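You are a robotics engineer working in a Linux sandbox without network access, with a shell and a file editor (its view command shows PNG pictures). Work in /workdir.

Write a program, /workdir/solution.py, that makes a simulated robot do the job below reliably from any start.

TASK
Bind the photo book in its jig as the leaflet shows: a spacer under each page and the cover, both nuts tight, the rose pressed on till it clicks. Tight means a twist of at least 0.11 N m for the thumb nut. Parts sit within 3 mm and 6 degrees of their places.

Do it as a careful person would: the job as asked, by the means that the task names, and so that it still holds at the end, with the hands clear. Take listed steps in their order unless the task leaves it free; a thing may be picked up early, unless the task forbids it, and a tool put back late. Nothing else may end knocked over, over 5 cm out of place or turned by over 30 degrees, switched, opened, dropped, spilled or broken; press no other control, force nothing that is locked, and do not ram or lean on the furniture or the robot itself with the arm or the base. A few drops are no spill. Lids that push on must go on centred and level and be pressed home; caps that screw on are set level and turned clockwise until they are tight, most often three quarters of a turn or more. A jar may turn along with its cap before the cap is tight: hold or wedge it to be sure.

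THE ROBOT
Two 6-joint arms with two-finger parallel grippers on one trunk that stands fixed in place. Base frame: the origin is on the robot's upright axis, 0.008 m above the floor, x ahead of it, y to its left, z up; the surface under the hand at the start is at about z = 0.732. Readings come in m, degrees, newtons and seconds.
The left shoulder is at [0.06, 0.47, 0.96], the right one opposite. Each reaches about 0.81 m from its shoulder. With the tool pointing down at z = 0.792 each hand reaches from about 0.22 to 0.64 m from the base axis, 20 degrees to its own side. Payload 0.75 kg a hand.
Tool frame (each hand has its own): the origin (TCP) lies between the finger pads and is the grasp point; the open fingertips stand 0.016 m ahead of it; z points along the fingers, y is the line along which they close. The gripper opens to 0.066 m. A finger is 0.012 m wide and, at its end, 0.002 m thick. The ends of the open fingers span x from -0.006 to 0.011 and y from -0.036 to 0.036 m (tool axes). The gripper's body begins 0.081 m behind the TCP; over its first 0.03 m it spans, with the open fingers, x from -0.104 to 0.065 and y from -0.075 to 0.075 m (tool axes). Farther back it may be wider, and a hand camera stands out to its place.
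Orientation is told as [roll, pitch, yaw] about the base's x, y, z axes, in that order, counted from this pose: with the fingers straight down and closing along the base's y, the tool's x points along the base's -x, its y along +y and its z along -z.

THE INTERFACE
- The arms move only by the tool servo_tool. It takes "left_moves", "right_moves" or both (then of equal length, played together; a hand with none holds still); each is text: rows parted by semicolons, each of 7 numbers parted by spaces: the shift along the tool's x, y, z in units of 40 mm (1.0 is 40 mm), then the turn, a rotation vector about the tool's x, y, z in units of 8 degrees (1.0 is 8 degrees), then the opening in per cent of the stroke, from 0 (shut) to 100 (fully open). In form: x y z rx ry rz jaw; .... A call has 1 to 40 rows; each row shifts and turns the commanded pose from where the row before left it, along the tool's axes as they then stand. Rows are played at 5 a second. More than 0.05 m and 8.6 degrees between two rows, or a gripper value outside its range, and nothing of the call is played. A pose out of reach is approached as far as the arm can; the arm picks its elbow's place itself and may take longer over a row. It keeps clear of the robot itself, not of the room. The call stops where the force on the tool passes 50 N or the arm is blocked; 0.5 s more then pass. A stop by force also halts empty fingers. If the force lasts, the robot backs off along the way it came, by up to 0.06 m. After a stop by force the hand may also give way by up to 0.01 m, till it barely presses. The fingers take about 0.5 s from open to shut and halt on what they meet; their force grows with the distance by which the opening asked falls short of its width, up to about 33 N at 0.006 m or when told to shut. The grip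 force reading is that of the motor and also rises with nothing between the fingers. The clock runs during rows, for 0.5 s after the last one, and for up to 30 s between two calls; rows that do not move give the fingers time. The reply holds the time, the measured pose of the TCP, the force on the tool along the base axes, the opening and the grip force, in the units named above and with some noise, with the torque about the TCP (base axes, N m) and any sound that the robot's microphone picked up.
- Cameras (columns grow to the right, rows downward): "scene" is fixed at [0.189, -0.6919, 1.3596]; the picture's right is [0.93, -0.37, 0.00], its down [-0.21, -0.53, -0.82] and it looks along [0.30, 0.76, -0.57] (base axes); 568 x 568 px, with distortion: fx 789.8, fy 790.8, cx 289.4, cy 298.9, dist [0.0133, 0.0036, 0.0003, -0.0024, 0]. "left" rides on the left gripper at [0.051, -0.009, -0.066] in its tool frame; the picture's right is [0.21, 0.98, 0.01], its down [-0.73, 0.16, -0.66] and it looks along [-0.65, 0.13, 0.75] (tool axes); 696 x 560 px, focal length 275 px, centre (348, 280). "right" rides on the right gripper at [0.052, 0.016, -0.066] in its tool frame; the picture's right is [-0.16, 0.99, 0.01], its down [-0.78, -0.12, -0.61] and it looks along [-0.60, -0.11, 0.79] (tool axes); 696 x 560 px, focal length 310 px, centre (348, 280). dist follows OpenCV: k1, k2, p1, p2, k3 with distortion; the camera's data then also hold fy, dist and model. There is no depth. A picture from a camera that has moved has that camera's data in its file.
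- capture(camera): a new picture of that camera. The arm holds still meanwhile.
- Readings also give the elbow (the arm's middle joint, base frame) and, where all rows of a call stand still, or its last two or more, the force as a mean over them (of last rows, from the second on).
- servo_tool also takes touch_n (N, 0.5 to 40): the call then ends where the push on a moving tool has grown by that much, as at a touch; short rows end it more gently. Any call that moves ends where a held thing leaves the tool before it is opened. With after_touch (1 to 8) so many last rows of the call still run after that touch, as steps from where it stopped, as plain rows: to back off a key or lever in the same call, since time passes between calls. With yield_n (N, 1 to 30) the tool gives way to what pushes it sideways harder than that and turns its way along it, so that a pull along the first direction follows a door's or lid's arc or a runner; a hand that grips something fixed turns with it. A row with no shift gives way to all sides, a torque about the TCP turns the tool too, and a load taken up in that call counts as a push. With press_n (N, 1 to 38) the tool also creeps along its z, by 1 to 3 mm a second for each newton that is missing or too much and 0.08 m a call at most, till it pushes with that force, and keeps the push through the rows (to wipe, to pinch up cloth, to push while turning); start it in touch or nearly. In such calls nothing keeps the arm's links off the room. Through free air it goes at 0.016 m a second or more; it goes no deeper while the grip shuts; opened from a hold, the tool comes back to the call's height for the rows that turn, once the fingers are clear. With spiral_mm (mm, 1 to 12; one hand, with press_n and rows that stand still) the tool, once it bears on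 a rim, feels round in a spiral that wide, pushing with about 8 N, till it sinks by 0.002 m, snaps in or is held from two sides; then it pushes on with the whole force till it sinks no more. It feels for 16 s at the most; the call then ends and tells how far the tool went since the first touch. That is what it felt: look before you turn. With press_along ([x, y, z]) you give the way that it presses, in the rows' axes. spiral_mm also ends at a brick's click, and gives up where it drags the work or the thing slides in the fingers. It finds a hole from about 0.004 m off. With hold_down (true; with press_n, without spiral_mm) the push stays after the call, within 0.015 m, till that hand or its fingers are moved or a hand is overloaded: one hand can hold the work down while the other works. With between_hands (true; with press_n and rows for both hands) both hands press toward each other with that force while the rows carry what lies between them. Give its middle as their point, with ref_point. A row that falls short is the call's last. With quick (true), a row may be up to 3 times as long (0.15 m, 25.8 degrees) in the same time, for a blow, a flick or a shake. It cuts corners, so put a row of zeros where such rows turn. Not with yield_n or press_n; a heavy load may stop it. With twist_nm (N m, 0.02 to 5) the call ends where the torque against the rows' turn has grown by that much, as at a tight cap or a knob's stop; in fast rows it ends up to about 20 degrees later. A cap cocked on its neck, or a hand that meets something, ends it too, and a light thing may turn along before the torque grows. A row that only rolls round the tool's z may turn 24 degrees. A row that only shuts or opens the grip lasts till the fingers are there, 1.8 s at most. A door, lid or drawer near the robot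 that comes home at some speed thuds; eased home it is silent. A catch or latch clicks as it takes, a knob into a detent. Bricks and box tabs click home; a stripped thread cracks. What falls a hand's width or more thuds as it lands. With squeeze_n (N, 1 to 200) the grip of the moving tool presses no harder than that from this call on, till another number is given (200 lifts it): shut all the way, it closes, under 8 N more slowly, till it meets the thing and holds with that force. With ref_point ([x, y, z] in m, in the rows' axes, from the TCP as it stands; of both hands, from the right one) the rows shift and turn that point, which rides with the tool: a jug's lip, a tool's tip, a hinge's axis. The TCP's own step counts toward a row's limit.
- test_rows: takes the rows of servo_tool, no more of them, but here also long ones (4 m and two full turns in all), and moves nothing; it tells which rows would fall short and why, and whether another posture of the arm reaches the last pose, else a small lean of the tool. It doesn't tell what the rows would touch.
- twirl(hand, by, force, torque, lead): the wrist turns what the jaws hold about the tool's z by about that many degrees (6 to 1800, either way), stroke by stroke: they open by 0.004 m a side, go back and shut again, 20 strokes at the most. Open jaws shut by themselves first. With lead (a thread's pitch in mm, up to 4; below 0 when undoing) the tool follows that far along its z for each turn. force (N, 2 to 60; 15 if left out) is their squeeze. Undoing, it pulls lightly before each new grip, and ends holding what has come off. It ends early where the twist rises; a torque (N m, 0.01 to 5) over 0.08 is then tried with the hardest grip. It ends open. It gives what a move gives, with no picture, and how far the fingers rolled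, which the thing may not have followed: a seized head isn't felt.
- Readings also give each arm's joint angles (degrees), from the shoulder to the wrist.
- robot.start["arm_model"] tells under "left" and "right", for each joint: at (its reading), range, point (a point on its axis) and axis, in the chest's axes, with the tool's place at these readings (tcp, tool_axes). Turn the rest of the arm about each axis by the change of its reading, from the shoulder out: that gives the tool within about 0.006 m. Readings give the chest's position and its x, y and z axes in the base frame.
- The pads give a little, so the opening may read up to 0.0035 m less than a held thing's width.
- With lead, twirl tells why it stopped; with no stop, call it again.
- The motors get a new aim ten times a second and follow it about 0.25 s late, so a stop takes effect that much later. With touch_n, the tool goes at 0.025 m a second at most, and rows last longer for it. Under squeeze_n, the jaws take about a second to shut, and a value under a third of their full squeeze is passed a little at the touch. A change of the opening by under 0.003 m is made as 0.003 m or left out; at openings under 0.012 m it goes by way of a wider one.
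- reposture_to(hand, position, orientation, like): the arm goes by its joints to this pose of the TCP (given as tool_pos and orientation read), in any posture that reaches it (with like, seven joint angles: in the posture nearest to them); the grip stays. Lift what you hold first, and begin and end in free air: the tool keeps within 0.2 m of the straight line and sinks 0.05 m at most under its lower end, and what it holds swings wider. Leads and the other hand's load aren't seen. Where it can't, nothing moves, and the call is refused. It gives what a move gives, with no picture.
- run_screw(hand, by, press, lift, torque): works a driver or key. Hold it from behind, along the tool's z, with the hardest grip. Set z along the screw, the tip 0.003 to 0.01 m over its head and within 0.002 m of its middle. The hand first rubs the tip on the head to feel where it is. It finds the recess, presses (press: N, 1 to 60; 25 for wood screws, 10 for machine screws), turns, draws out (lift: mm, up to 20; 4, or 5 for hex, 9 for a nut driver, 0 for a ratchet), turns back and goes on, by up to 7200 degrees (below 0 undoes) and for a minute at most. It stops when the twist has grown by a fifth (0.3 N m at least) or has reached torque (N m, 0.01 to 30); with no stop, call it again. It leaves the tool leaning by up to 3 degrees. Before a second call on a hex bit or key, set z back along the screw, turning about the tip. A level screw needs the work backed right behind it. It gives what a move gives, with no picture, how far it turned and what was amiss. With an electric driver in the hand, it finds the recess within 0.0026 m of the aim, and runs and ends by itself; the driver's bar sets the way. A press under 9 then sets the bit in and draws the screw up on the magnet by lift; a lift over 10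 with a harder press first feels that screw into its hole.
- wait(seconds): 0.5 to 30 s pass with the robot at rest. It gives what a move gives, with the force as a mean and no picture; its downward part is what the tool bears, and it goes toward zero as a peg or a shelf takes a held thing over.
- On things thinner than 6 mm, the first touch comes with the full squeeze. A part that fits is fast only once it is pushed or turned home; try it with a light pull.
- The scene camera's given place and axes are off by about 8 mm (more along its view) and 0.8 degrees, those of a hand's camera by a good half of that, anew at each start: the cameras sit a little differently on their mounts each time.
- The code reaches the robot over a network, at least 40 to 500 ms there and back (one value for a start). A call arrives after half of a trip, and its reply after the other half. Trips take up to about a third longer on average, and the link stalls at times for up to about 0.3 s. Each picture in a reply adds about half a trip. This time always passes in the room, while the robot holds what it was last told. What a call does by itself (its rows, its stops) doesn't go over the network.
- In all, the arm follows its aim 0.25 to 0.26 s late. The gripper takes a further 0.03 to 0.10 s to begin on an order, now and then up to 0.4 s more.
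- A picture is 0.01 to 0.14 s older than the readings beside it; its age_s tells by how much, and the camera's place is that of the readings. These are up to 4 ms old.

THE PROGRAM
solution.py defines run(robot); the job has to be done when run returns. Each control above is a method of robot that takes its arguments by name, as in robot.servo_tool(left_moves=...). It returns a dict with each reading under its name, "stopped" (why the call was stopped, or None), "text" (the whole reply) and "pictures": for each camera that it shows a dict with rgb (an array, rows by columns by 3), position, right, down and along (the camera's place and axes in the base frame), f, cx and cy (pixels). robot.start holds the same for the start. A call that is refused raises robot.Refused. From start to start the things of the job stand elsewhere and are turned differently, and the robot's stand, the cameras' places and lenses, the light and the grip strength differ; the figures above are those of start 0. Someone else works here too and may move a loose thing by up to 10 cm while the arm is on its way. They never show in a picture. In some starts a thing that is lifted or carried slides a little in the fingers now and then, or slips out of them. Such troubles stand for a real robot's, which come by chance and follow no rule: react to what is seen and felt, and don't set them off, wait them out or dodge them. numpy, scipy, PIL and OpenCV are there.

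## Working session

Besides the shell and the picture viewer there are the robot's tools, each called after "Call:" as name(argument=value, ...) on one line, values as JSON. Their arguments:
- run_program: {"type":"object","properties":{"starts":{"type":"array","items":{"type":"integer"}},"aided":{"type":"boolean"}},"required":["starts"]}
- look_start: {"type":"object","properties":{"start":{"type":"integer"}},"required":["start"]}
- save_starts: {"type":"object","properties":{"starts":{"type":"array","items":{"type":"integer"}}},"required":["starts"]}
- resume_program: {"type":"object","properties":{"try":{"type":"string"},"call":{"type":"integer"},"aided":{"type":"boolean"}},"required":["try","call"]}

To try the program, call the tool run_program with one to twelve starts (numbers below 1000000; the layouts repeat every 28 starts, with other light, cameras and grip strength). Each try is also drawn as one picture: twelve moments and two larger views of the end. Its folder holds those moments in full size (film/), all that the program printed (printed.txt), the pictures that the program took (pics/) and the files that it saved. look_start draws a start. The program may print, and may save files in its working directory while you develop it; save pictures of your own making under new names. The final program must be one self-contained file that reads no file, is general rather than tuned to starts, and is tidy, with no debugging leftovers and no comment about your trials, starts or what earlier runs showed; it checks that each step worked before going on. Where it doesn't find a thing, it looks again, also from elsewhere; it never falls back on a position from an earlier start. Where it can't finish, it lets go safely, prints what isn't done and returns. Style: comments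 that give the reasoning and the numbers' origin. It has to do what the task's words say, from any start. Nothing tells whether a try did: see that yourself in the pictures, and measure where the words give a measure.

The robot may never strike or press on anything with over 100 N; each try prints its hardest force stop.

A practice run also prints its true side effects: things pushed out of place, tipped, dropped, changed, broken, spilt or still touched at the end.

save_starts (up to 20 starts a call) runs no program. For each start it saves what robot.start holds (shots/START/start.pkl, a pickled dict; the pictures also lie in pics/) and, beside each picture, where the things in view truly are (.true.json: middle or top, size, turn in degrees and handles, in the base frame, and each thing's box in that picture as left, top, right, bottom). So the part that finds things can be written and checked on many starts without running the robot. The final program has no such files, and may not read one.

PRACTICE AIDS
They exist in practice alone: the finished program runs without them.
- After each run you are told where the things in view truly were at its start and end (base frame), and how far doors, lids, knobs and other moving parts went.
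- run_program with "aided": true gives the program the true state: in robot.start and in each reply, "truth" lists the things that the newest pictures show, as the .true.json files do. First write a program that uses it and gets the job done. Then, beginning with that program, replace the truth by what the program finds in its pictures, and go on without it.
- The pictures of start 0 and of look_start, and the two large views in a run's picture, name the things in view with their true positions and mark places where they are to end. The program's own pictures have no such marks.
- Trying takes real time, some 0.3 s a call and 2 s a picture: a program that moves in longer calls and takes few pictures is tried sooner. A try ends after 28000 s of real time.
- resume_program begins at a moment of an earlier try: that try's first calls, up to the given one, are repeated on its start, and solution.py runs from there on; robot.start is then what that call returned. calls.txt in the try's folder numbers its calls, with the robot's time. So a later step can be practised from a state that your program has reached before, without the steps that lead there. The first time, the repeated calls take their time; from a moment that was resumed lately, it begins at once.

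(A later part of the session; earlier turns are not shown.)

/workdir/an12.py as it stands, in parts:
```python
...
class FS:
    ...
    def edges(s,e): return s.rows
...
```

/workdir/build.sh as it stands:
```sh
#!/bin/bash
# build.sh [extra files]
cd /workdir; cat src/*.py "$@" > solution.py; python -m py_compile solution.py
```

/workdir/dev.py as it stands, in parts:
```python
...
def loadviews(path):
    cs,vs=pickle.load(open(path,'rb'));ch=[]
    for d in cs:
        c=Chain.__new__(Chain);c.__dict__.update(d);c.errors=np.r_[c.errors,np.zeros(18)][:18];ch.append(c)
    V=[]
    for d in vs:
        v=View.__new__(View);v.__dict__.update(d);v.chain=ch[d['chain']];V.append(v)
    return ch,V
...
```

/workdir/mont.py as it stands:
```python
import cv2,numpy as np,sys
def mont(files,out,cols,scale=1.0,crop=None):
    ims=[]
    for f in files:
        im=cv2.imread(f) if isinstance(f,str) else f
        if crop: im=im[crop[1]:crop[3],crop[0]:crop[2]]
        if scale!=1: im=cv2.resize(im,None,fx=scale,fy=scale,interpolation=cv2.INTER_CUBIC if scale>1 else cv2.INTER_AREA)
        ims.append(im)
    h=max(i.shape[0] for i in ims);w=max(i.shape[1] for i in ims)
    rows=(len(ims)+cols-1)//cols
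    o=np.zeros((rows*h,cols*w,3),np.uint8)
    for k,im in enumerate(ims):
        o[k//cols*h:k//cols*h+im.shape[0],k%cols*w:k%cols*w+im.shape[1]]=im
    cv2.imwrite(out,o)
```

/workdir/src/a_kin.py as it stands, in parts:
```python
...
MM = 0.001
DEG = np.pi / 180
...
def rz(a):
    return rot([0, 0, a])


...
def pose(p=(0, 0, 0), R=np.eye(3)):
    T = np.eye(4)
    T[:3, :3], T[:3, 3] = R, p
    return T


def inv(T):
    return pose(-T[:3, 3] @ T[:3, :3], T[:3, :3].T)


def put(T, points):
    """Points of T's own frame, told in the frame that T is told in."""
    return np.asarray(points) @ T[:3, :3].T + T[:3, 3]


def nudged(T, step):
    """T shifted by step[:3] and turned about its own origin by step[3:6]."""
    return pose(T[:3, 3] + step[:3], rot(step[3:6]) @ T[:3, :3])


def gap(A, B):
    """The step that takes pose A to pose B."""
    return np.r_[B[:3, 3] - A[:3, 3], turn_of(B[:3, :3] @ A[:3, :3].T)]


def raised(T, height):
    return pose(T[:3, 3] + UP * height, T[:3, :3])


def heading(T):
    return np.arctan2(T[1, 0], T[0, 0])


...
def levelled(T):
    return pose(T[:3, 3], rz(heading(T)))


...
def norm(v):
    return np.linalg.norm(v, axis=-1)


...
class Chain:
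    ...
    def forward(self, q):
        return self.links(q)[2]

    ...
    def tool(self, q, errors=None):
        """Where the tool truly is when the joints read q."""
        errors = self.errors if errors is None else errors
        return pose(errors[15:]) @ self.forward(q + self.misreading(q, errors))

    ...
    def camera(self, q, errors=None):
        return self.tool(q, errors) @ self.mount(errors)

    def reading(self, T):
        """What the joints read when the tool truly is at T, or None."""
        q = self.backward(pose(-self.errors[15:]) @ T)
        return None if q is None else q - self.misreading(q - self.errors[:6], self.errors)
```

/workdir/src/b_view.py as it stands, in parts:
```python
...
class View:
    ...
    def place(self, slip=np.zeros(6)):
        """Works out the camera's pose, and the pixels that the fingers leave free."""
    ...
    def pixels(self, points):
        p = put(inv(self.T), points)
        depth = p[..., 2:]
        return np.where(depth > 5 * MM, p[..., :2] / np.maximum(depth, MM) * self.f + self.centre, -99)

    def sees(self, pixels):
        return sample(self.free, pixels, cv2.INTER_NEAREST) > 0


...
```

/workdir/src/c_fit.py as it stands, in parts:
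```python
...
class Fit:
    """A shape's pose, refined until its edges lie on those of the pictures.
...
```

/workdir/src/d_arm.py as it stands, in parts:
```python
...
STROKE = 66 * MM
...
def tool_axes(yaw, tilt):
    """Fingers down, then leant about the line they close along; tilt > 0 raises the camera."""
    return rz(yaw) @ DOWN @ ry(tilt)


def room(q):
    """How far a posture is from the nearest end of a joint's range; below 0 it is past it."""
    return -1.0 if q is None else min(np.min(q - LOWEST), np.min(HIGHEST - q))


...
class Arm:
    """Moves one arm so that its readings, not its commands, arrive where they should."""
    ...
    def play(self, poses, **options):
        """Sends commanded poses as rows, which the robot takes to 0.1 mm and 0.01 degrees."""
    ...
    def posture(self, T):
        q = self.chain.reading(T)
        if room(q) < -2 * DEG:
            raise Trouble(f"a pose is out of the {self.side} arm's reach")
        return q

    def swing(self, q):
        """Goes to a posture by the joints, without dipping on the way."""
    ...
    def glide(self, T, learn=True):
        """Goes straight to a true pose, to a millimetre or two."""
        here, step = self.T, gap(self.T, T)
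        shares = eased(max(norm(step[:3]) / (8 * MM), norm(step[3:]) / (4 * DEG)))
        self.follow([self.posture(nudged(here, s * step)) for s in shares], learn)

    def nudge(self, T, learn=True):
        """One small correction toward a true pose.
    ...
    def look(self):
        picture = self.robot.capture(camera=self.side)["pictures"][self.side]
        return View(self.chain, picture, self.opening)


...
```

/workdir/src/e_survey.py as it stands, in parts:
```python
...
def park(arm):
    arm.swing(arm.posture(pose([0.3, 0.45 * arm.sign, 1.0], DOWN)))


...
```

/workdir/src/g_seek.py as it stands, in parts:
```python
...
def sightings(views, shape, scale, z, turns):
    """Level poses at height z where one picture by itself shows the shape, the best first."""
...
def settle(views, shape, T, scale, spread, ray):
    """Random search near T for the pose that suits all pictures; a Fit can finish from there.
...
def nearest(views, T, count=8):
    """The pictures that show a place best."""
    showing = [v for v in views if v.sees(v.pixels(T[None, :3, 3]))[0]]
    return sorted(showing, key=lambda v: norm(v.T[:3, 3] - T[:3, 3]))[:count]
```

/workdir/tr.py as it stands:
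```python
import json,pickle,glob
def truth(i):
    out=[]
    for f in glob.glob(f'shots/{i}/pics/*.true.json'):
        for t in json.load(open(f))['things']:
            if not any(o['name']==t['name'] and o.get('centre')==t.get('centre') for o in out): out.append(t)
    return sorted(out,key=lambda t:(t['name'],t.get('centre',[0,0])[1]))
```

```bash
cd /workdir && cat > mkstate.py <<'E'
from dev import *
from tr import truth
for i in map(int,sys.argv[1:]):
  ch,V=loadviews(f'runs/012_start{i}/cal.pkl');tr=truth(i);table=[t for t in tr if t['name']=='thumb nut'][0]['foot_top_z'][0]
  for v in V: v.place(gap(v.chain.camera(v.q),v.T))
  P=[];SC=[]
  for k,z,turns,N in (('page',12,np.arange(0,360,4),5),('cover',12,np.arange(0,360,4),1),('spacer',12,np.arange(0,180,3),5),('nut',12,[0],3)):
    got=[]
    for sc,eye,T in sightings(V,SHAPES[k],.97,table+z*MM,np.array(turns)*DEG)[:80]:
        ray=(T[:3,3]-eye)/norm(T[:3,3]-eye)
        if any(norm(np.cross(g[:3,3]-eye,ray))<.015 for g in got): continue
        vs=nearest(V,T)
        if len(vs)<2: continue
        sp=np.array([3*MM,2*MM,2*MM,(30 if k=='spacer' else 3)*DEG,4*DEG,2*DEG])
        T2=settle(vs,SHAPES[k],T,.97,sp,ray*7*MM);f=Fit(vs,SHAPES[k],T2,.97,[.005]*3+[.1]*3+[.03],(2,1.5,1,.7))
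        b=min(tr,key=lambda t:norm(t['centre']-f.T[:3,3]));kk=k
        if k=='nut' and b['name']=='rose button' and norm(b['centre']-f.T[:3,3])<.015: kk='rose'
        elif f.quality<.8: continue
        if k=='page': SC.append(f.scale);kk='back' if f.T[2,3]<table+.008 else k
        got.append(f.T);P.append((kk,f.T));print(len(P)-1,kk,f.T[:3,3]/MM,heading(f.T)/DEG)
        if len(got)==N: break
  pickle.dump(([c.errors for c in ch],P,np.mean(SC)),open(f'state{i}.pkl','wb'))
E
python mkstate.py 2
cat > h.py <<'E'

import pickle
np.set_printoptions(suppress=True,linewidth=200,precision=2)
U=np.array([MM]*3+[DEG]*3)
LOG=open('log.txt','w')
def log(*a): print(*a,file=LOG,flush=True)
NSNAP=[0]
def snap(v,name,things=(),scale=1):
    im=cv2.resize(v.rgb[...,::-1],None,fx=1.5,fy=1.5,interpolation=cv2.INTER_CUBIC)
    for sh,T in things:
        r=sh.edges(put(inv(T),v.T[:3,3])/MM/scale);px=v.pixels(put(T,r[:,:3]*MM*scale))
        for x in (px[v.sees(px)]+.5)*1.5-.5: cv2.circle(im,tuple((x*8).round().astype(int).tolist()),7,(0,255,0),-1,cv2.LINE_AA,3)
    cv2.putText(im,f'{NSNAP[0]} {name}',(5,25),0,.9,(0,0,255),2)
    cv2.imwrite(f's{NSNAP[0]:03d}.jpg',im);pickle.dump((dict(v.__dict__,chain=v.chain.__dict__,field=None),name,[T for _,T in things]),open(f's{NSNAP[0]:03d}.pkl','wb'));NSNAP[0]+=1
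def setup(robot,i):
    E,P,SC=pickle.load(open(f'/workdir/state{i}.pkl','rb'))
    arms=[Arm(robot,'right'),Arm(robot,'left')]
    for a,e in zip(arms,E): a.chain.errors=e
    return arms,P,SC
TIPS=np.array([[-1.7,0,16.2],[8.1,0,16.2]])*MM
def grip_pose(along,flip,tilt,depth):
    R=tool_axes(flip,tilt);c=TIPS@R.T;w=.5-.42*np.clip(tilt/(20*DEG),-1,1);m=c[0]*(1-w)+c[1]*w
    return pose([along-m[0],-m[1],-depth-c[:,2].min()],R)
def jaw(a,w,**k):
    a.jaw=w;a.play([a.command],**k)
def descend(a,T,stops=(10,5,2,0)):
    for h in stops:
        a.nudge(raised(T,h*MM));log('   nudge',h,gap(raised(T,h*MM),a.T)/U)
def state(a): r=a.reply;return 'op %.1f gf %.1f F %s M %s'%(a.opening/MM,r[a.side+'_grip_force'],r[a.side+'_contact_force'],r[a.side+'_torque'])
E
cat > e6.py <<'E'
def flatjob(arms,kind,T,book,z,SC,squeeze):
    sh=SHAPES[kind];W={'spacer':16,'page':58,'cover':58}[kind]*MM*SC;th={'spacer':4}.get(kind,3)*MM*SC
    goals=[book@pose([0,20*MM*SC,z*MM*SC],rz(a)) for a in(0,np.pi)] if kind=='spacer' else [book@pose([0,0,z*MM*SC])]
    best=None
    for a in arms:
      for goal in goals:
        for flip in(0,np.pi):
          for tilt in range(-30,36,5):
            for u in (0,):
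                G=grip_pose(u*MM,flip,tilt*DEG,th+.3*MM)
                r=min(room(a.chain.reading(raised(X@G,h))) for X in(T,goal) for h in(0,.07))
                sc=min(r/DEG,8)-abs(tilt-25)/10
                if best is None or sc>best[0]: best=sc,a,goal,G,(flip,tilt,u,r/DEG)
    sc,a,goal,G,info=best;log(kind,a.side,info)
    if info[-1]<0: return
    o=arms[a is arms[0]]
    if o.T[2,3]<.97: park(o)
    a.jaw=min(W+14*MM,STROKE);a.swing(a.posture(raised(T@G,.07)));a.glide(raised(T@G,.02));v=a.look()
    f=Fit([v],sh,T,SC,[.002]*3+[.02]*3+[1e-4],(2,1.5,1,.7));log(' look',gap(T,f.T)/U,f.quality);T=f.T;snap(v,'pre',[(sh,T)],SC)
    descend(a,T@G);jaw(a,0,squeeze_n=squeeze);log(' shut',state(a),gap(T@G,a.T)/U);a.play([a.command]*2);log(' shut',state(a))
    H=inv(a.T)@T;up=raised(a.T,book[2,3]+.062-T[2,3]);a.glide(up);v=a.look()
    f=Fit([v],sh,v.tool@H,SC,[.002]*3+[.05]*3+[1e-4],(3,2,1.5,1,.7));log(' inhand',gap(v.tool@H,f.T)/U,f.quality,state(a));H=inv(v.tool)@f.T;snap(v,'held',[(sh,f.T)],SC)
    top=raised(goal,book[2,3]+POST_TOP*MM*SC+th-goal[2,3])
    a.swing(a.posture(nudged(raised(top,.02),np.r_[-book[:3,1]*.03,0,0,0])@inv(H)));v=a.look()
    f=Fit([v],sh,v.tool@H,SC,[.002]*3+[.05]*3+[1e-4],(2,1.5,1,.7));log(' inhand',gap(v.tool@H,f.T)/U,f.quality);H=inv(v.tool)@f.T
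    fb=Fit([v],SHAPES['back'],book,SC,[.002]*2+[.0005]+[.002]*2+[.02,1e-4],(2,1.5,1,.7));log(' book',gap(book,fb.T)/U,fb.quality);snap(v,'front',[(sh,f.T),(SHAPES['back'],fb.T)],SC)
    if z<5: top=fb.T@inv(book)@top;goal=fb.T@inv(book)@goal;book[:]=fb.T
    a.glide(raised(top,.014)@inv(H));descend(a,top@inv(H),(8,4,1.5))
    v=a.look();snap(v,'above',[(sh,v.tool@H),(SHAPES['back'],book)],SC)
    for h in(-1.5,-1.5,-4,-8): a.nudge(raised(top,h*MM)@inv(H),False);log('   in',h,gap(raised(top,h*MM),a.T@H)/U,state(a))
    v=a.look();f=Fit([v],sh,v.tool@H,SC,[.002]*3+[.05]*3+[1e-4],(3,2,1.5,1,.7));log(' inhand',gap(v.tool@H,f.T)/U,f.quality);snap(v,'in',[(sh,f.T),(SHAPES['back'],book)],SC)
    d=(top[2,3]-goal[2,3])/MM-8
    for h in np.linspace(d,0.5,int(d/7)+2)[1:]: a.nudge(raised(goal,h*MM)@inv(H),False);log('   down',round(h,1),gap(raised(goal,h*MM),a.T@H)/U,state(a))
    v=a.look();f=Fit([v],sh,v.tool@H,SC,[.002]*3+[.05]*3+[1e-4],(3,2,1.5,1,.7));log(' inhand',gap(v.tool@H,f.T)/U,f.quality);snap(v,'down',[(sh,f.T),(SHAPES['back'],book)],SC)
    jaw(a,W+5*MM);log(' open',state(a));a.glide(raised(a.T,.02));a.jaw=STROKE;a.glide(raised(a.T,.04));v=a.look()
    f=Fit([v],sh,goal,SC,[.002]*3+[.05]*3+[1e-4],(3,2,1.5,1,.7));log(' placed',gap(goal,f.T)/U,f.quality);snap(v,'placed',[(sh,f.T)],SC)
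def run(robot):
    arms,P,SC=setup(robot,2)
    for a in arms:
        park(a)
        for y,t in((40,10),(-40,20),(0,0)): a.swing(a.posture(pose([.33+y/1000,a.sign*.3,.95+t/500],tool_axes(y*DEG,t*DEG))))
        park(a)
    book=levelled([T for k,T in P if k=='back'][0]);S=[T for k,T in P if k=='spacer'];G=[T for k,T in P if k=='page']
    flatjob(arms,'spacer',S[1],book,4,SC,200)
    flatjob(arms,'page',G[1],book,7,SC,200)
    flatjob(arms,'spacer',S[4],book,11,SC,15)
    flatjob(arms,'page',G[2],book,14,SC,15)
    print(arms[1].reply['text'])
E
./build.sh h.py e6.py
```

```text
0 page [ 498.17 -131.28  762.11] -76.16911851704472
1 page [459.58 256.66 762.7 ] -113.7430059649491
2 page [369.95 276.97 762.31] -97.58777721400779
3 page [ 340.95 -194.09  762.34] 114.09954442843373
4 back [494.21  43.15 751.93] -89.27819361722497
5 cover [ 420.83 -154.97  762.39] -71.26118239038902
6 spacer [343.51 153.18 762.36] 8.558473747670844
7 spacer [364.34  74.7  762.42] 176.75929915982906
8 spacer [347.6  126.31 762.63] 17.22862932958552
9 spacer [372.86 -38.35 762.13] 8.661086894625404
10 spacer [359.31  30.44 762.39] 175.91146325061345
11 nut [575.06 -75.93 760.11] -8.2138816476302
12 nut [577.81  14.54 760.3 ] -2.8127888837150143
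13 rose [594.54 146.91 762.18] -4.801276973491986
```

Call:
run_program(starts=[2], aided=true)

```text
start 2: the program crashed; ended at 233 s after 136 calls; force stops 0; side effects: flip pink is still touched; flip yellow is still touched; picture: runs/014_start2/film.png
truly, at the start (base frame, m): spacer strip middle [0.345, 0.152, 0.761], turned 8.0 degrees; book page middle [0.372, 0.276, 0.763], turned -98.0 degrees; spacer strip middle [0.349, 0.126, 0.761], turned 17.0 degrees; book page middle [0.498, -0.132, 0.763], turned -76.0 degrees; spacer strip middle [0.365, 0.074, 0.761], turned -3.0 degrees; book page middle [0.461, 0.256, 0.763], turned -114.0 degrees; spacer strip middle [0.36, 0.03, 0.761], turned -4.0 degrees; book page middle [0.341, -0.194, 0.763], turned 114.0 degrees; spacer strip middle [0.373, -0.039, 0.76], turned 8.0 degrees; book cover middle [0.421, -0.155, 0.763], turned -71.0 degrees; thumb nut middle [0.578, 0.013, 0.755], turned 68.0 degrees; thumb nut middle [0.575, -0.077, 0.755], turned 86.0 degrees; rose button middle [0.597, 0.146, 0.757], turned 83.0 degrees; board rest middle [0.422, -0.166, 0.754], turned 113.0 degrees; board rest middle [0.344, 0.043, 0.754], turned 1.0 degrees; pink mailer left inner wall middle [0.384, -0.285, 0.75], turned to -0.0 degrees (shut 90.0, open 0.0)
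truly, at the end (base frame, m): spacer strip middle [0.344, 0.154, 0.761], turned 9.0 degrees; book page middle [0.491, 0.04, 0.784], turned -91.0 degrees; spacer strip middle [0.348, 0.127, 0.761], turned 18.0 degrees; book page middle [0.498, -0.132, 0.763], turned -76.0 degrees; spacer strip middle [0.515, 0.042, 0.754], turned 90.0 degrees; book page middle [0.498, 0.044, 0.784], turned -91.0 degrees; spacer strip middle [0.546, 0.049, 0.751], turned -87.0 degrees; book page middle [0.341, -0.194, 0.763], turned 114.0 degrees; spacer strip middle [0.373, -0.037, 0.76], turned 8.0 degrees; book cover middle [0.421, -0.155, 0.763], turned -71.0 degrees; thumb nut middle [0.578, 0.013, 0.755], turned 68.0 degrees; rose button middle [0.597, 0.146, 0.757], turned 83.0 degrees; book back board middle [0.495, 0.042, 0.772], turned -90.0 degrees; board rest middle [0.344, 0.045, 0.754], turned 1.0 degrees; board rest middle [0.422, -0.166, 0.754], turned 113.0 degrees; board rest middle [0.414, 0.265, 0.754], turned 80.0 degrees
truly, parts that move: pink mailer left inner wall turns from 90 (shut) to 0 (open) degrees: -0 at the start, -0 to -0 on the way, -0 at the end; pink mailer front wall turns from 90 (shut) to 0 (open) degrees: 0 at the start, 0 to 0 on the way, 0 at the end; pink mailer left front ear turns from 90 (shut) to 0 (open) degrees: -0 at the start, -0 to -0 on the way, -0 at the end; pink mailer left wall top turns from 90 (shut) to 0 (open) degrees: -0 at the start, -0 to -0 on the way, -0 at the end; pink mailer left outer wall turns from 90 (shut) to 0 (open) degrees: -0 at the start, -0 to -0 on the way, -0 at the end
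Traceback (most recent call last):
  File "solution.py", line 823, in run
    flatjob(arms,'page',G[2],book,14,SC,15)
    ~~~~~~~^^^^^^^^^^^^^^^^^^^^^^^^^^^^^^^^
  File "solution.py", line 809, in flatjob
    for h in np.linspace(d,0.5,int(d/7)+2)[1:]: a.nudge(raised(goal,h*MM)@inv(H),False);log('   down',round(h,1),gap(raised(goal,h*MM),a.T@H)/U,state(a))
                                                ~~~~~~~^^^^^^^^^^^^^^^^^^^^^^^^^^^^^^^^
  File "solution.py", line 617, in nudge
    self.play([nudged(self.command, np.r_[best[0], 0, 0, 0])] * 2)
    ~~~~~~~~~^^^^^^^^^^^^^^^^^^^^^^^^^^^^^^^^^^^^^^^^^^^^^^^^^^^^^
  File "solution.py", line 554, in play
    raise Trouble(f"the {self.side} arm stopped short: {self.reply['stopped'] or 'out of reach'}")
<run_path>.Trouble: the left arm stopped short: stopped in row 2 (left hand): the held thing left the tool; the commanded pose is now the measured one
```

```bash
cd /workdir && cat runs/014_start2/log.txt && cat > sm.py <<'E'
import sys,glob
from mont import mont
f=sorted(glob.glob(glob.glob(f'runs/{sys.argv[1]}*')[0]+'/s*.jpg'));sel=eval('f['+sys.argv[2]+']') if ':' in sys.argv[2] else [f[int(i)] for i in sys.argv[2].split(',')]
c=int(sys.argv[3]) if len(sys.argv)>3 else 4
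mont(sel,'v/a.png',c,min(1,1.75/c));print(len(f))
E
python sm.py 014 0:12
```

```text
spacer left (3.141592653589793, 25, 0, np.float64(8.015814120874943))
 look [0.2  0.12 0.24 0.21 0.93 0.07] 0.9808906171203002
   nudge 10 [-0.    0.58 -2.05  0.15 -1.31  0.03]
   nudge 5 [ 0.53 -0.62 -0.91  0.27 -0.91  0.07]
   nudge 2 [-0.16 -0.24 -0.3   0.37 -0.72 -0.07]
   nudge 0 [ 1.14 -1.51  1.29  0.17 -0.91 -0.19]
 shut op 14.3 gf 33.5 F [-12.0, 11.4, 5.9] M [0.09, 0.03, -0.06] [ 0.77 -2.32  1.32 -0.11 -0.79 -0.26]
 shut op 14.4 gf 32.8 F [-12.5, 11.8, 6.0] M [0.1, 0.01, -0.05]
 inhand [-0.08 -2.31 -0.51  0.54 -0.77 -0.59] 0.9262045772324716 op 14.4 gf 32.8 F [0.5, -1.1, -7.9] M [-0.21, -0.31, 0.04]
 inhand [-0.02  0.01  0.01  0.03 -0.19 -0.03] 0.9223875233874578
 book [ 0.09  0.3   0.   -0.03 -0.02  0.03] 0.5521252211454049
   nudge 8 [-0.52  0.12 -0.57  0.17 -0.29 -0.22]
   nudge 4 [-0.7   0.22 -2.27  0.39 -0.11 -0.1 ]
   nudge 1.5 [-1.   -0.08  0.22  0.39 -0.1   0.01]
   in -1.5 [-0.82  0.32 -0.42  0.49  0.08 -0.07] op 14.4 gf 32.6 F [-16.1, 11.5, 2.3] M [-0.08, -0.29, 0.11]
   in -1.5 [-0.55 -1.08 -1.92  0.39 -0.11 -0.08] op 14.4 gf 32.5 F [2.2, -0.3, 3.7] M [0.27, 0.22, -0.17]
   in -4 [-0.06 -0.68  0.68  0.39 -0.11 -0.09] op 14.4 gf 33.1 F [1.2, -1.3, 2.2] M [0.04, -0.25, 0.05]
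   in -8 [-0.75  0.44 -0.82  0.59  0.25 -0.24] op 14.4 gf 33.2 F [-12.2, 9.2, 3.4] M [0.28, 0.19, -0.16]
 inhand [-0.08  0.02 -0.   -0.07  0.27  0.  ] 0.8919165467831245
   down 28.1 [-0.74  0.69 -1.53  0.7   0.43 -0.1 ] op 14.4 gf 33.5 F [-14.1, 11.9, 3.5] M [0.28, 0.25, -0.16]
   down 21.2 [ 1.31 -0.86  0.21  0.19 -0.3  -0.23] op 14.4 gf 33.2 F [2.3, -1.3, 4.2] M [0.27, 0.21, -0.15]
   down 14.3 [ 0.85 -0.6  -1.13  0.5   0.05 -0.19] op 14.4 gf 33.1 F [-16.4, 11.9, 3.4] M [-0.05, -0.18, 0.04]
   down 7.4 [ 0.93 -0.2  -0.23  0.3  -0.31 -0.08] op 14.4 gf 33.2 F [3.3, -3.0, 4.3] M [0.27, 0.22, -0.12]
   down 0.5 [ 0.45  0.2   0.27  0.31 -0.13  0.05] op 14.4 gf 33.1 F [-6.3, 4.9, 6.7] M [0.35, 0.24, -0.17]
 inhand [ 0.1  -0.01  1.01  0.28  0.55  0.31] 0.7227671620874098
 open op 20.4 gf 0.2 F [-3.8, 3.2, 4.5] M [0.19, 0.06, -0.08]
 placed [-0.27  0.55  1.02 -2.29  0.41  0.61] 0.8369250348100924
page left (3.141592653589793, 25, 0, np.float64(12.099985569109444))
 look [ 0.49  0.14 -0.01 -0.03  0.18  0.  ] 0.9283714022676587
   nudge 10 [-0.76 -1.64 -0.19 -0.31 -0.17 -0.22]
   nudge 5 [-0.82 -1.12 -1.01 -0.21 -0.22 -0.2 ]
   nudge 2 [-0.69 -1.3  -1.12 -0.2  -0.22 -0.19]
   nudge 0 [-1.28 -0.82 -0.51 -0.21 -0.02 -0.17]
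 shut op 55.1 gf 32.8 F [-3.3, 1.3, 4.5] M [-0.02, -0.03, 0.01] [-1.18 -0.71 -0.51 -0.21 -0.02 -0.07]
 shut op 55.1 gf 32.9 F [-2.4, 1.2, 4.0] M [0.01, 0.01, 0.04]
 inhand [-0.69  0.31  0.04 -0.08 -0.17  0.16] 0.931988427558166 op 55.1 gf 32.7 F [6.7, -2.0, -6.5] M [-0.1, 0.08, 0.02]
 inhand [ 0.01  0.03  0.01 -0.09 -0.03  0.04] 0.8946980764170688
 book [-0.65 -0.15  0.11  0.   -0.03  0.15] 0.4464549501128507
   nudge 8 [-0.03 -0.76 -1.79  0.36  0.13  0.1 ]
   nudge 4 [ 0.7  -1.04  1.79  0.16 -0.13  0.23]
   nudge 1.5 [ 1.44 -0.8   0.67  0.05 -0.5   0.13]
   in -1.5 [ 1.3  -0.88  1.06  0.05 -0.6   0.08] op 55.1 gf 32.4 F [0.8, -1.1, 5.5] M [0.29, 0.22, -0.17]
   in -1.5 [ 0.95 -0.7   0.97  0.06 -0.32  0.25] op 55.1 gf 33.2 F [-4.3, 1.7, 0.0] M [-0.26, -0.46, 0.1]
   in -4 [ 1.55 -1.    3.28  0.05 -0.42  0.09] op 55.1 gf 33.2 F [-13.6, 10.7, 5.4] M [0.1, 0.02, -0.07]
   in -8 [ 5.11 -1.58  7.14 -0.76 -1.03  0.52] op 55.1 gf 32.7 F [9.4, -6.5, 10.1] M [0.27, 0.04, -0.03]
 inhand [-0.02  0.    0.04  0.32 -0.1   0.01] 0.9015429224625077
   down 25.0 [ 7.58 -1.69 13.26 -1.07 -1.56  0.8 ] op 55.1 gf 33.3 F [2.5, 0.0, 13.0] M [0.18, 0.19, -0.04]
   down 18.9 [10.23 -1.9  19.29 -1.39 -2.1   0.87] op 55.1 gf 32.9 F [-3.7, 5.9, 17.0] M [0.2, 0.02, -0.12]
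   down 12.7 [12.67 -1.95 22.06 -1.86 -2.09  1.6 ] op 55.1 gf 33.0 F [-5.7, 6.1, 16.4] M [0.0, 0.0, 0.0]
   down 6.6 [13.95 -2.16 27.49 -2.06 -2.26  1.8 ] op 55.1 gf 32.6 F [-4.2, 5.1, 22.9] M [0.11, 0.22, -0.01]
   down 0.5 [14.27 -2.39 33.15 -2.25 -2.17  1.97] op 55.1 gf 33.2 F [-13.1, 14.5, 28.8] M [0.06, 0.24, -0.07]
 inhand [-0.15  0.3   0.91 -2.74 -1.97  0.28] 0.9224660452145435
 open op 61.1 gf 0.0 F [1.2, -0.7, 3.8] M [0.07, 0.39, -0.06]
 placed [ 0.64  0.15  1.15 -0.84  1.77 -0.38] 0.2585840079977311
spacer left (0, 25, 0, np.float64(8.797395174947228))
 look [-0.59  2.15 -0.25  0.33  0.44  0.07] 0.9621827915536678
   nudge 10 [ 1.61  2.18 -3.28 -0.14 -0.56 -0.25]
   nudge 5 [-0.09  0.88 -1.57  0.23 -0.5  -0.38]
   nudge 2 [ 0.18  0.1  -0.05 -0.22 -0.56 -0.28]
   nudge 0 [ 0.7  -0.18  1.34 -0.24 -0.66 -0.38]
 shut op 14.9 gf 12.7 F [-0.7, 1.0, 4.8] M [0.2, -0.09, 0.07] [ 1.99  0.74  1.44 -0.07 -0.78 -0.4 ]
 shut op 14.9 gf 12.3 F [-0.7, -0.4, 4.6] M [0.19, 0.0, 0.09]
 inhand [ 0.26  0.88 -0.1  -0.16 -0.27  0.03] 0.9481882846553352 op 14.9 gf 12.7 F [0.2, 0.7, -8.7] M [-0.3, -0.14, -0.19]
 inhand [-0.07  0.1   0.13 -0.37  0.14 -0.  ] 0.9444812444355204
 book [ 0.51 -0.16  0.06 -0.    0.02 -0.48] 0.15422385936352087
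   nudge 8 [ 1.24 -0.32  0.01 -0.15 -0.37  0.66]
   nudge 4 [ 0.49 -0.13 -0.67 -0.26 -0.38  0.29]
   nudge 1.5 [ 0.2   0.37  0.13 -0.16 -0.29  0.35]
   in -1.5 [ 1.09  0.02  1.05 -0.36 -0.56  0.4 ] op 14.9 gf 12.1 F [0.7, -0.4, 5.7] M [0.19, 0.23, -0.15]
   in -1.5 [ 0.29  0.41  0.97 -0.26 -0.2   0.32] op 14.9 gf 12.7 F [-16.5, 12.9, 2.8] M [-0.3, -0.22, 0.15]
   in -4 [ 0.89 -0.08  2.57 -0.26 -0.2   0.31] op 14.9 gf 12.4 F [-16.3, 12.0, 3.7] M [-0.18, -0.12, 0.07]
   in -8 [ 1.21 -0.18  4.97 -0.25 -0.2   0.42] op 14.9 gf 12.3 F [-14.6, 11.9, 6.9] M [0.03, 0.29, -0.1]
 inhand [ 0.04  0.07 -0.29 -7.78  0.04 -0.7 ] 0.9306972001361049
   down 22.6 [ 4.6  -0.27 10.69 -0.44 -0.37  1.1 ] op 14.9 gf 12.9 F [-13.5, 12.9, 11.8] M [0.17, 0.35, -0.12]
   down 17.1 [10.9   0.01 16.09 -1.54 -1.24  2.18] op 14.9 gf 12.9 F [9.9, -4.2, 14.0] M [0.21, 0.36, -0.15]
   down 11.6 [12.24 -0.24 21.15 -1.95 -1.6   2.28] op 14.9 gf 12.7 F [7.3, -1.2, 19.7] M [0.24, 0.5, -0.1]
   down 6.0 [13.82 -0.18 26.52 -2.25 -1.77  2.48] op 15.0 gf 13.4 F [1.6, 3.7, 23.9] M [0.21, 0.66, -0.18]
   down 0.5 [16.73 -0.21 31.78 -2.75 -2.3   2.88] op 14.9 gf 13.1 F [4.8, 1.1, 25.7] M [0.2, 0.69, -0.21]
 inhand [ 0.1   0.09  0.38 -6.15  0.77 -1.04] 0.8467718940440273
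 open op 20.9 gf 0.2 F [4.2, 0.7, 24.1] M [-0.07, 0.69, -0.1]
 placed [ 0.42  0.66  0.87  1.16 -0.25 -0.31] 0.17938649422804737
page left (3.141592653589793, 25, 0, np.float64(12.825954250787891))
 look [ 0.92 -0.23  0.42  0.12 -0.11 -0.03] 0.8872850655136548
   nudge 10 [ 0.09 -1.01 -1.76  0.01  0.74  0.14]
   nudge 5 [-1.78 -0.47 -1.17 -0.31  0.5   0.09]
   nudge 2 [-2.67 -0.87 -0.68 -0.16  0.76  0.17]
   nudge 0 [-1.18 -0.55 -0.09 -0.06  0.74  0.27]
 shut op 55.5 gf 12.5 F [-8.3, 1.4, 2.2] M [0.02, -0.31, 0.22] [-0.3  -0.25 -0.29  0.04  0.72 -0.03]
 shut op 55.5 gf 12.9 F [-9.1, 1.3, 2.4] M [0.06, -0.27, 0.22]
 inhand [-0.35  0.42  0.01  0.01 -0.19 -0.11] 0.9377170122360781 op 55.5 gf 12.8 F [-2.2, -0.7, -8.9] M [-0.02, -0.3, 0.18]
 inhand [ 0.    0.02 -0.   -0.03  0.08  0.02] 0.9174949329767541
 book [ 0.14 -1.22 -0.93 -0.03 -0.04 -0.05] 0.3365361017319464
   nudge 8 [-0.66 -2.2   0.3   0.26 -0.    0.2 ]
   nudge 4 [ 1.21 -1.76  2.38 -0.16 -0.65  0.03]
   nudge 1.5 [ 0.66 -1.24  1.48 -0.35 -0.74  0.1 ]
   in -1.5 [ 1.54 -1.74  2.64 -0.65 -0.92  0.41] op 55.5 gf 12.7 F [10.4, -7.3, 7.9] M [0.23, 0.11, -0.15]
   in -1.5 [ 0.39 -1.43  2.74 -0.35 -0.47  0.18] op 55.5 gf 12.5 F [-13.9, 10.7, 3.5] M [-0.31, -0.26, 0.17]
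   in -4 [ 1.47 -1.96  3.36 -0.76 -1.1   0.01] op 55.5 gf 13.6 F [9.4, -7.2, 8.6] M [0.18, 0.13, -0.16]
   in -8 [ 1.96 -2.26  7.56 -0.76 -1.01  0.16] op 55.5 gf 12.5 F [-14.0, 12.0, 8.3] M [-0.36, -0.31, 0.13]
 inhand [-0.07  0.13  1.07 -2.39 -2.4   0.04] 0.9461881134145476
   down 18.3 [ 3.49 -3.03  8.89 -0.67 -1.2  -0.16] op 54.9 gf 16.1 F [-6.4, 5.9, 10.7] M [0.09, 0.25, -0.13]
26
```

View /workdir/v/a.png

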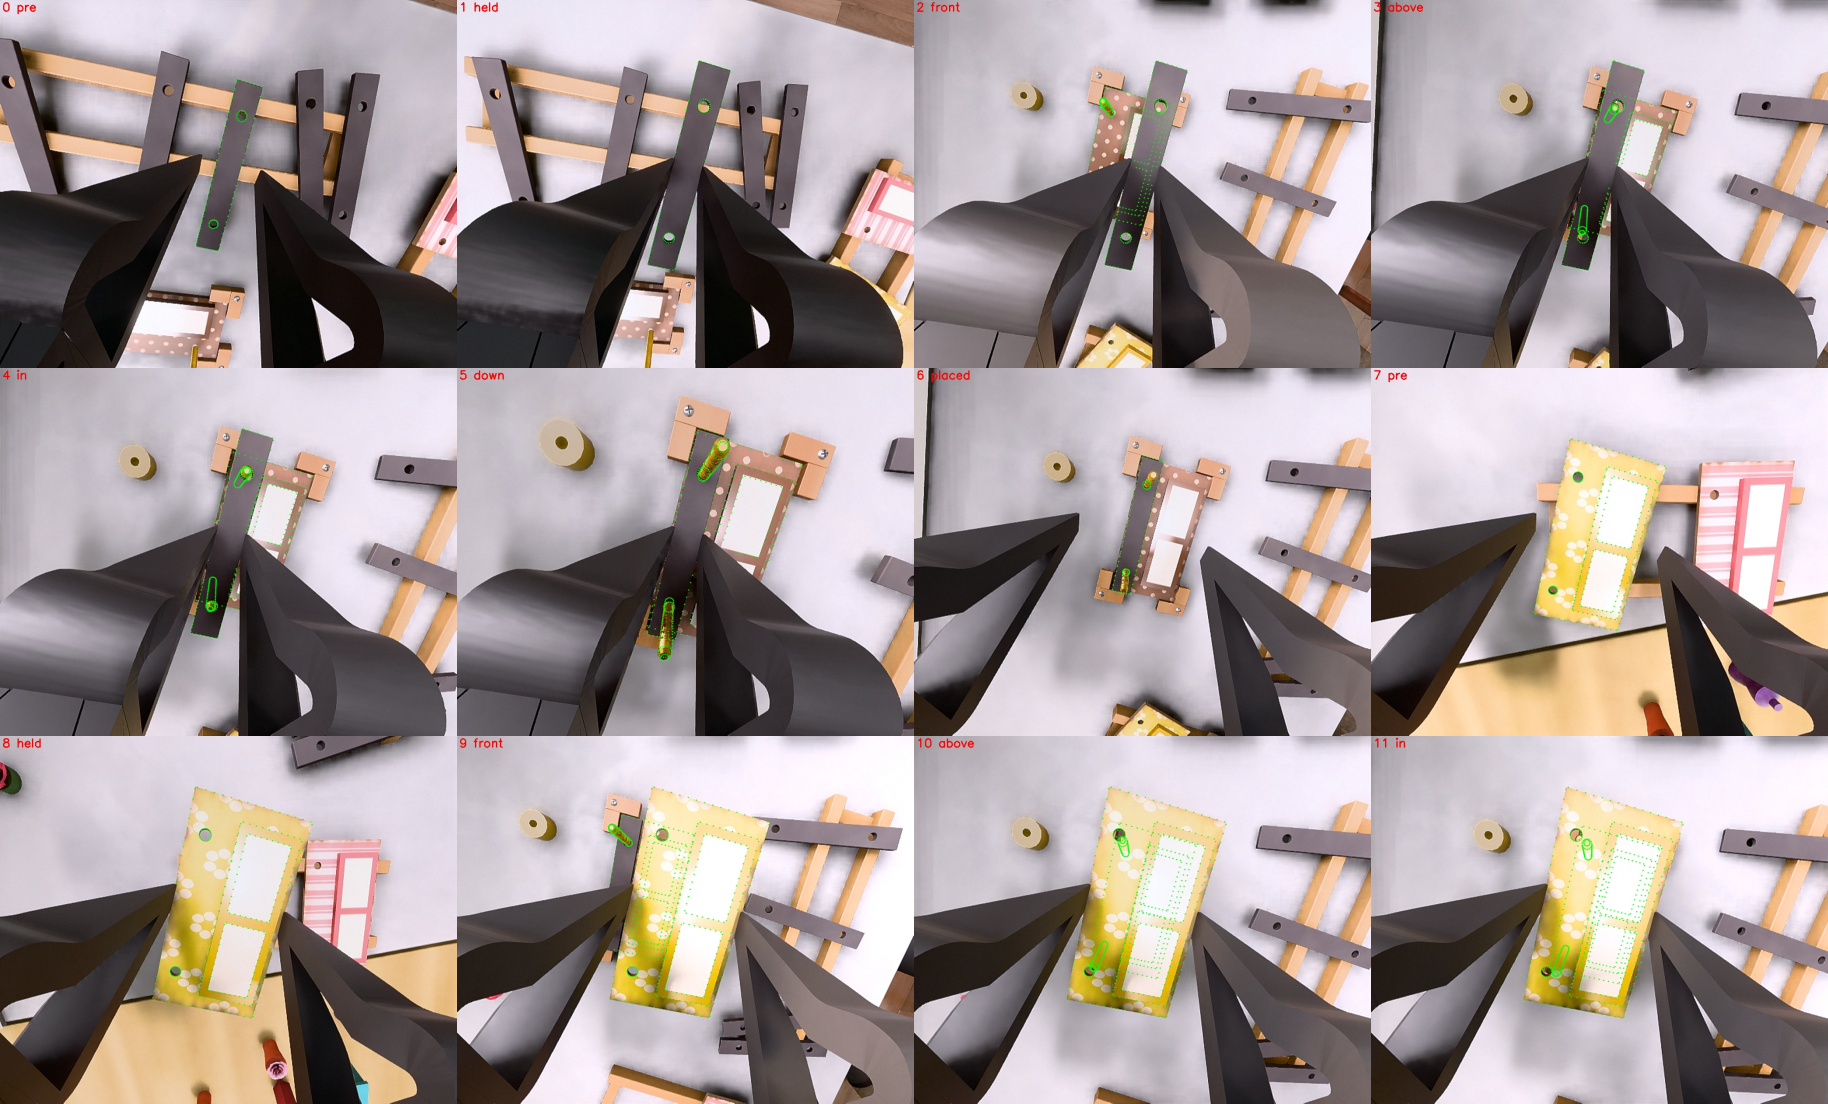

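```bash
cd /workdir && head -c 600 runs/014_start2/calls.txt; cat >> h.py <<'E'
TRACE=[]
_play=Arm.play
def play(self,poses,**k):
    try: _play(self,poses,**k)
    finally:
        TRACE.append(dict(side=self.side,cmd=self.command.copy(),aim=self.aim,q=self.q.copy(),n=len(poses),x=self.slack.x.copy(),reply={a:b for a,b in self.reply.items() if a not in('pictures','truth')}))
        if len(TRACE)%10==0: dump()
def dump(): pickle.dump(TRACE,open('trace.pkl','wb'))
Arm.play=play
E
cat > e7.py <<'E'
def run(robot):
    arms=[Arm(robot,'right'),Arm(robot,'left')]
    for a in arms: park(a)
    for a in arms[::-1]:
        T=pose([.51,a.sign*.04,.84],tool_axes(a.sign*90*DEG,25*DEG))
        a.swing(a.posture(raised(T,.03)));a.glide(T)
        base=a.q+a.slack.x[:6];a.play([a.chain.forward(base)]*2)
        for j,amp in ((0,.9),(1,2.4),(2,1.8),(3,1.2),(4,1.2)):
            for s in np.r_[np.linspace(0,1,5)[1:],np.linspace(1,-1,13)[1:],np.linspace(-1,1,13)[1:],0]:
                a.play([a.chain.forward(base+np.eye(6)[j]*s*amp*DEG)]*2)
        for k in range(3): a.play([a.command]*5)
        park(a)
    dump()
E
./build.sh h.py e7.py
```

```text
1 4.2 s servo_tool
2 7.3 s servo_tool
3 12.0 s servo_tool
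4 14.9 s servo_tool
5 18.1 s servo_tool
6 22.6 s servo_tool
7 26.7 s servo_tool
8 31.0 s servo_tool
9 34.1 s servo_tool
10 37.2 s servo_tool
11 42.2 s servo_tool
12 45.3 s servo_tool
13 45.5 s capture
14 46.8 s servo_tool
15 47.9 s servo_tool
16 49.0 s servo_tool
17 50.1 s servo_tool
18 51.1 s servo_tool
19 52.3 s servo_tool
20 55.4 s servo_tool
21 55.6 s capture
22 60.6 s servo_tool
23 60.7 s capture
24 63.6 s servo_tool
25 64.6 s servo_tool
26 65.7 s servo_tool
27 66.8 s servo_tool
28 67.0 s capture
29 68.2 s servo_tool
30 69.4 s serv
```

Call:
run_program(starts=[2,5], aided=true)

```text
start 2: the program ran to its end; ended at 364 s after 306 calls; force stops 0; side effects: none; picture: runs/015_start2/film.png
truly, at the start (base frame, m): spacer strip middle [0.345, 0.152, 0.761], turned 8.0 degrees; book page middle [0.372, 0.276, 0.763], turned -98.0 degrees; spacer strip middle [0.349, 0.126, 0.761], turned 17.0 degrees; book page middle [0.498, -0.132, 0.763], turned -76.0 degrees; spacer strip middle [0.365, 0.074, 0.761], turned -3.0 degrees; book page middle [0.461, 0.256, 0.763], turned -114.0 degrees; spacer strip middle [0.36, 0.03, 0.761], turned -4.0 degrees; book page middle [0.341, -0.194, 0.763], turned 114.0 degrees; spacer strip middle [0.373, -0.039, 0.76], turned 8.0 degrees; book cover middle [0.421, -0.155, 0.763], turned -71.0 degrees; thumb nut middle [0.578, 0.013, 0.755], turned 68.0 degrees; thumb nut middle [0.575, -0.077, 0.755], turned 86.0 degrees; rose button middle [0.597, 0.146, 0.757], turned 83.0 degrees; board rest middle [0.422, -0.166, 0.754], turned 113.0 degrees; board rest middle [0.344, 0.043, 0.754], turned 1.0 degrees; pink mailer left inner wall middle [0.384, -0.285, 0.75], turned to -0.0 degrees (shut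 90.0, open 0.0)
truly, at the end (base frame, m): spacer strip middle [0.345, 0.152, 0.761], turned 8.0 degrees; book page middle [0.372, 0.276, 0.763], turned -98.0 degrees; spacer strip middle [0.349, 0.126, 0.761], turned 17.0 degrees; book page middle [0.498, -0.132, 0.763], turned -76.0 degrees; spacer strip middle [0.365, 0.074, 0.761], turned -3.0 degrees; book page middle [0.461, 0.256, 0.763], turned -114.0 degrees; spacer strip middle [0.36, 0.03, 0.761], turned -4.0 degrees; book page middle [0.341, -0.194, 0.763], turned 114.0 degrees; spacer strip middle [0.373, -0.039, 0.76], turned 8.0 degrees; book cover middle [0.421, -0.155, 0.763], turned -71.0 degrees; thumb nut middle [0.578, 0.013, 0.755], turned 68.0 degrees; thumb nut middle [0.575, -0.077, 0.755], turned 86.0 degrees; rose button middle [0.597, 0.146, 0.757], turned 83.0 degrees; shop counter middle [0.372, 0.447, 0.764], turned -92.0 degrees; pink mailer front wall middle [0.293, -0.456, 0.75], turned to 0.0 degrees (shut 90.0, open 0.0); dress form middle [0.363, 0.38, 0.765], turned -56.0 degrees
truly, parts that move: pink mailer left inner wall turns from 90 (shut) to 0 (open) degrees: -0 at the start, -0 to -0 on the way, -0 at the end; pink mailer front wall turns from 90 (shut) to 0 (open) degrees: 0 at the start, 0 to 0 on the way, 0 at the end; pink mailer left front ear turns from 90 (shut) to 0 (open) degrees: -0 at the start, -0 to -0 on the way, -0 at the end

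start 5: the program ran to its end; ended at 348 s after 306 calls; force stops 0; side effects: none; picture: runs/015_start5/film.png
truly, at the start (base frame, m): spacer strip middle [0.32, 0.131, 0.752], turned 23.0 degrees; book page middle [0.464, -0.161, 0.754], turned 114.0 degrees; spacer strip middle [0.336, 0.065, 0.752], turned 7.0 degrees; book page middle [0.317, 0.249, 0.753], turned 96.0 degrees; spacer strip middle [0.338, 0.001, 0.752], turned -3.0 degrees; book page middle [0.379, -0.165, 0.754], turned 110.0 degrees; spacer strip middle [0.345, -0.031, 0.752], turned 18.0 degrees; book page middle [0.479, 0.212, 0.753], turned 91.0 degrees; spacer strip middle [0.36, -0.055, 0.752], turned 28.0 degrees; book cover middle [0.396, 0.255, 0.753], turned -89.0 degrees; thumb nut middle [0.273, -0.251, 0.745], turned -26.0 degrees; thumb nut middle [0.578, -0.067, 0.745], turned 120.0 degrees; rose button middle [0.525, 0.154, 0.747], turned 92.0 degrees; rose pot middle [0.399, 0.372, 0.756], turned -36.0 degrees; dress form middle [0.305, 0.358, 0.756], turned -45.0 degrees; shop counter middle [0.274, 0.399, 0.754], turned -120.0 degrees
truly, at the end (base frame, m): spacer strip middle [0.32, 0.131, 0.752], turned 23.0 degrees; book page middle [0.464, -0.161, 0.754], turned 114.0 degrees; spacer strip middle [0.336, 0.065, 0.752], turned 7.0 degrees; book page middle [0.317, 0.249, 0.753], turned 96.0 degrees; spacer strip middle [0.338, 0.001, 0.752], turned -3.0 degrees; book page middle [0.379, -0.165, 0.754], turned 110.0 degrees; spacer strip middle [0.345, -0.031, 0.752], turned 18.0 degrees; book page middle [0.479, 0.212, 0.753], turned 91.0 degrees; spacer strip middle [0.36, -0.055, 0.752], turned 28.0 degrees; book cover middle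 [0.396, 0.255, 0.753], turned -89.0 degrees; thumb nut middle [0.273, -0.251, 0.745], turned -26.0 degrees; thumb nut middle [0.578, -0.067, 0.745], turned 120.0 degrees; rose button middle [0.525, 0.154, 0.747], turned 92.0 degrees; shop counter middle [0.274, 0.399, 0.754], turned -120.0 degrees; pink mailer left front ear middle [0.319, -0.443, 0.741], turned to -0.0 degrees (shut 90.0, open 0.0); chimney middle [0.397, 0.429, 0.756], turned -98.0 degrees
truly, parts that move: pink mailer left front ear turns from 90 (shut) to 0 (open) degrees: -0 at the start, -0 to -0 on the way, -0 at the end
```

```bash
cd /workdir && cat > hy.py <<'E'
from dev import *
ims=[]
for st in (2,5):
  TR=pickle.load(open(f'runs/015_start{st}/trace.pkl','rb'))
  for side in('left','right'):
    t=[x for x in TR if x['side']==side][4:]
    for j in range(5):
        s=t[29*j:29*j+29];A=np.array([x['aim'][j] for x in s])/DEG;Q=np.array([x['q'][j] for x in s])/DEG;m=(A.max()+A.min())/2;r=(A.max()-m)*1.1
        im=np.full((340,340,3),255,np.uint8);cv2.line(im,(0,340),(340,0),(200,200,200));cv2.rectangle(im,(0,0),(339,339),(0,0,0))
        p=np.c_[170+(A-m)/r*170,170-(Q-m)/r*170].astype(np.int32);cv2.polylines(im,[p],False,(255,0,0),1,cv2.LINE_AA)
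        for x in p: cv2.circle(im,tuple(x.tolist()),2,(0,0,255),-1)
        cv2.putText(im,f'{st} {side} j{j} +-{r:.1f}',(5,15),0,.5,(0,0,0));ims.append(im)
    print([ (x['q']-t[144]['q'])/DEG for x in t[145:148]])
mont(ims,'v/a.png',5)
E
python hy.py
```

```text
[array([0., 0., 0., 0., 0., 0.]), array([0., 0., 0., 0., 0., 0.]), array([0., 0., 0., 0., 0., 0.])]
[array([0., 0., 0., 0., 0., 0.]), array([0., 0., 0., 0., 0., 0.]), array([0., 0., 0., 0., 0., 0.])]
[array([0., 0., 0., 0., 0., 0.]), array([ 0.  , -0.01, -0.01,  0.  ,  0.01, -0.01]), array([ 0.  , -0.01, -0.01,  0.  ,  0.01, -0.01])]
[array([0., 0., 0., 0., 0., 0.]), array([0., 0., 0., 0., 0., 0.]), array([0., 0., 0., 0., 0., 0.])]
```

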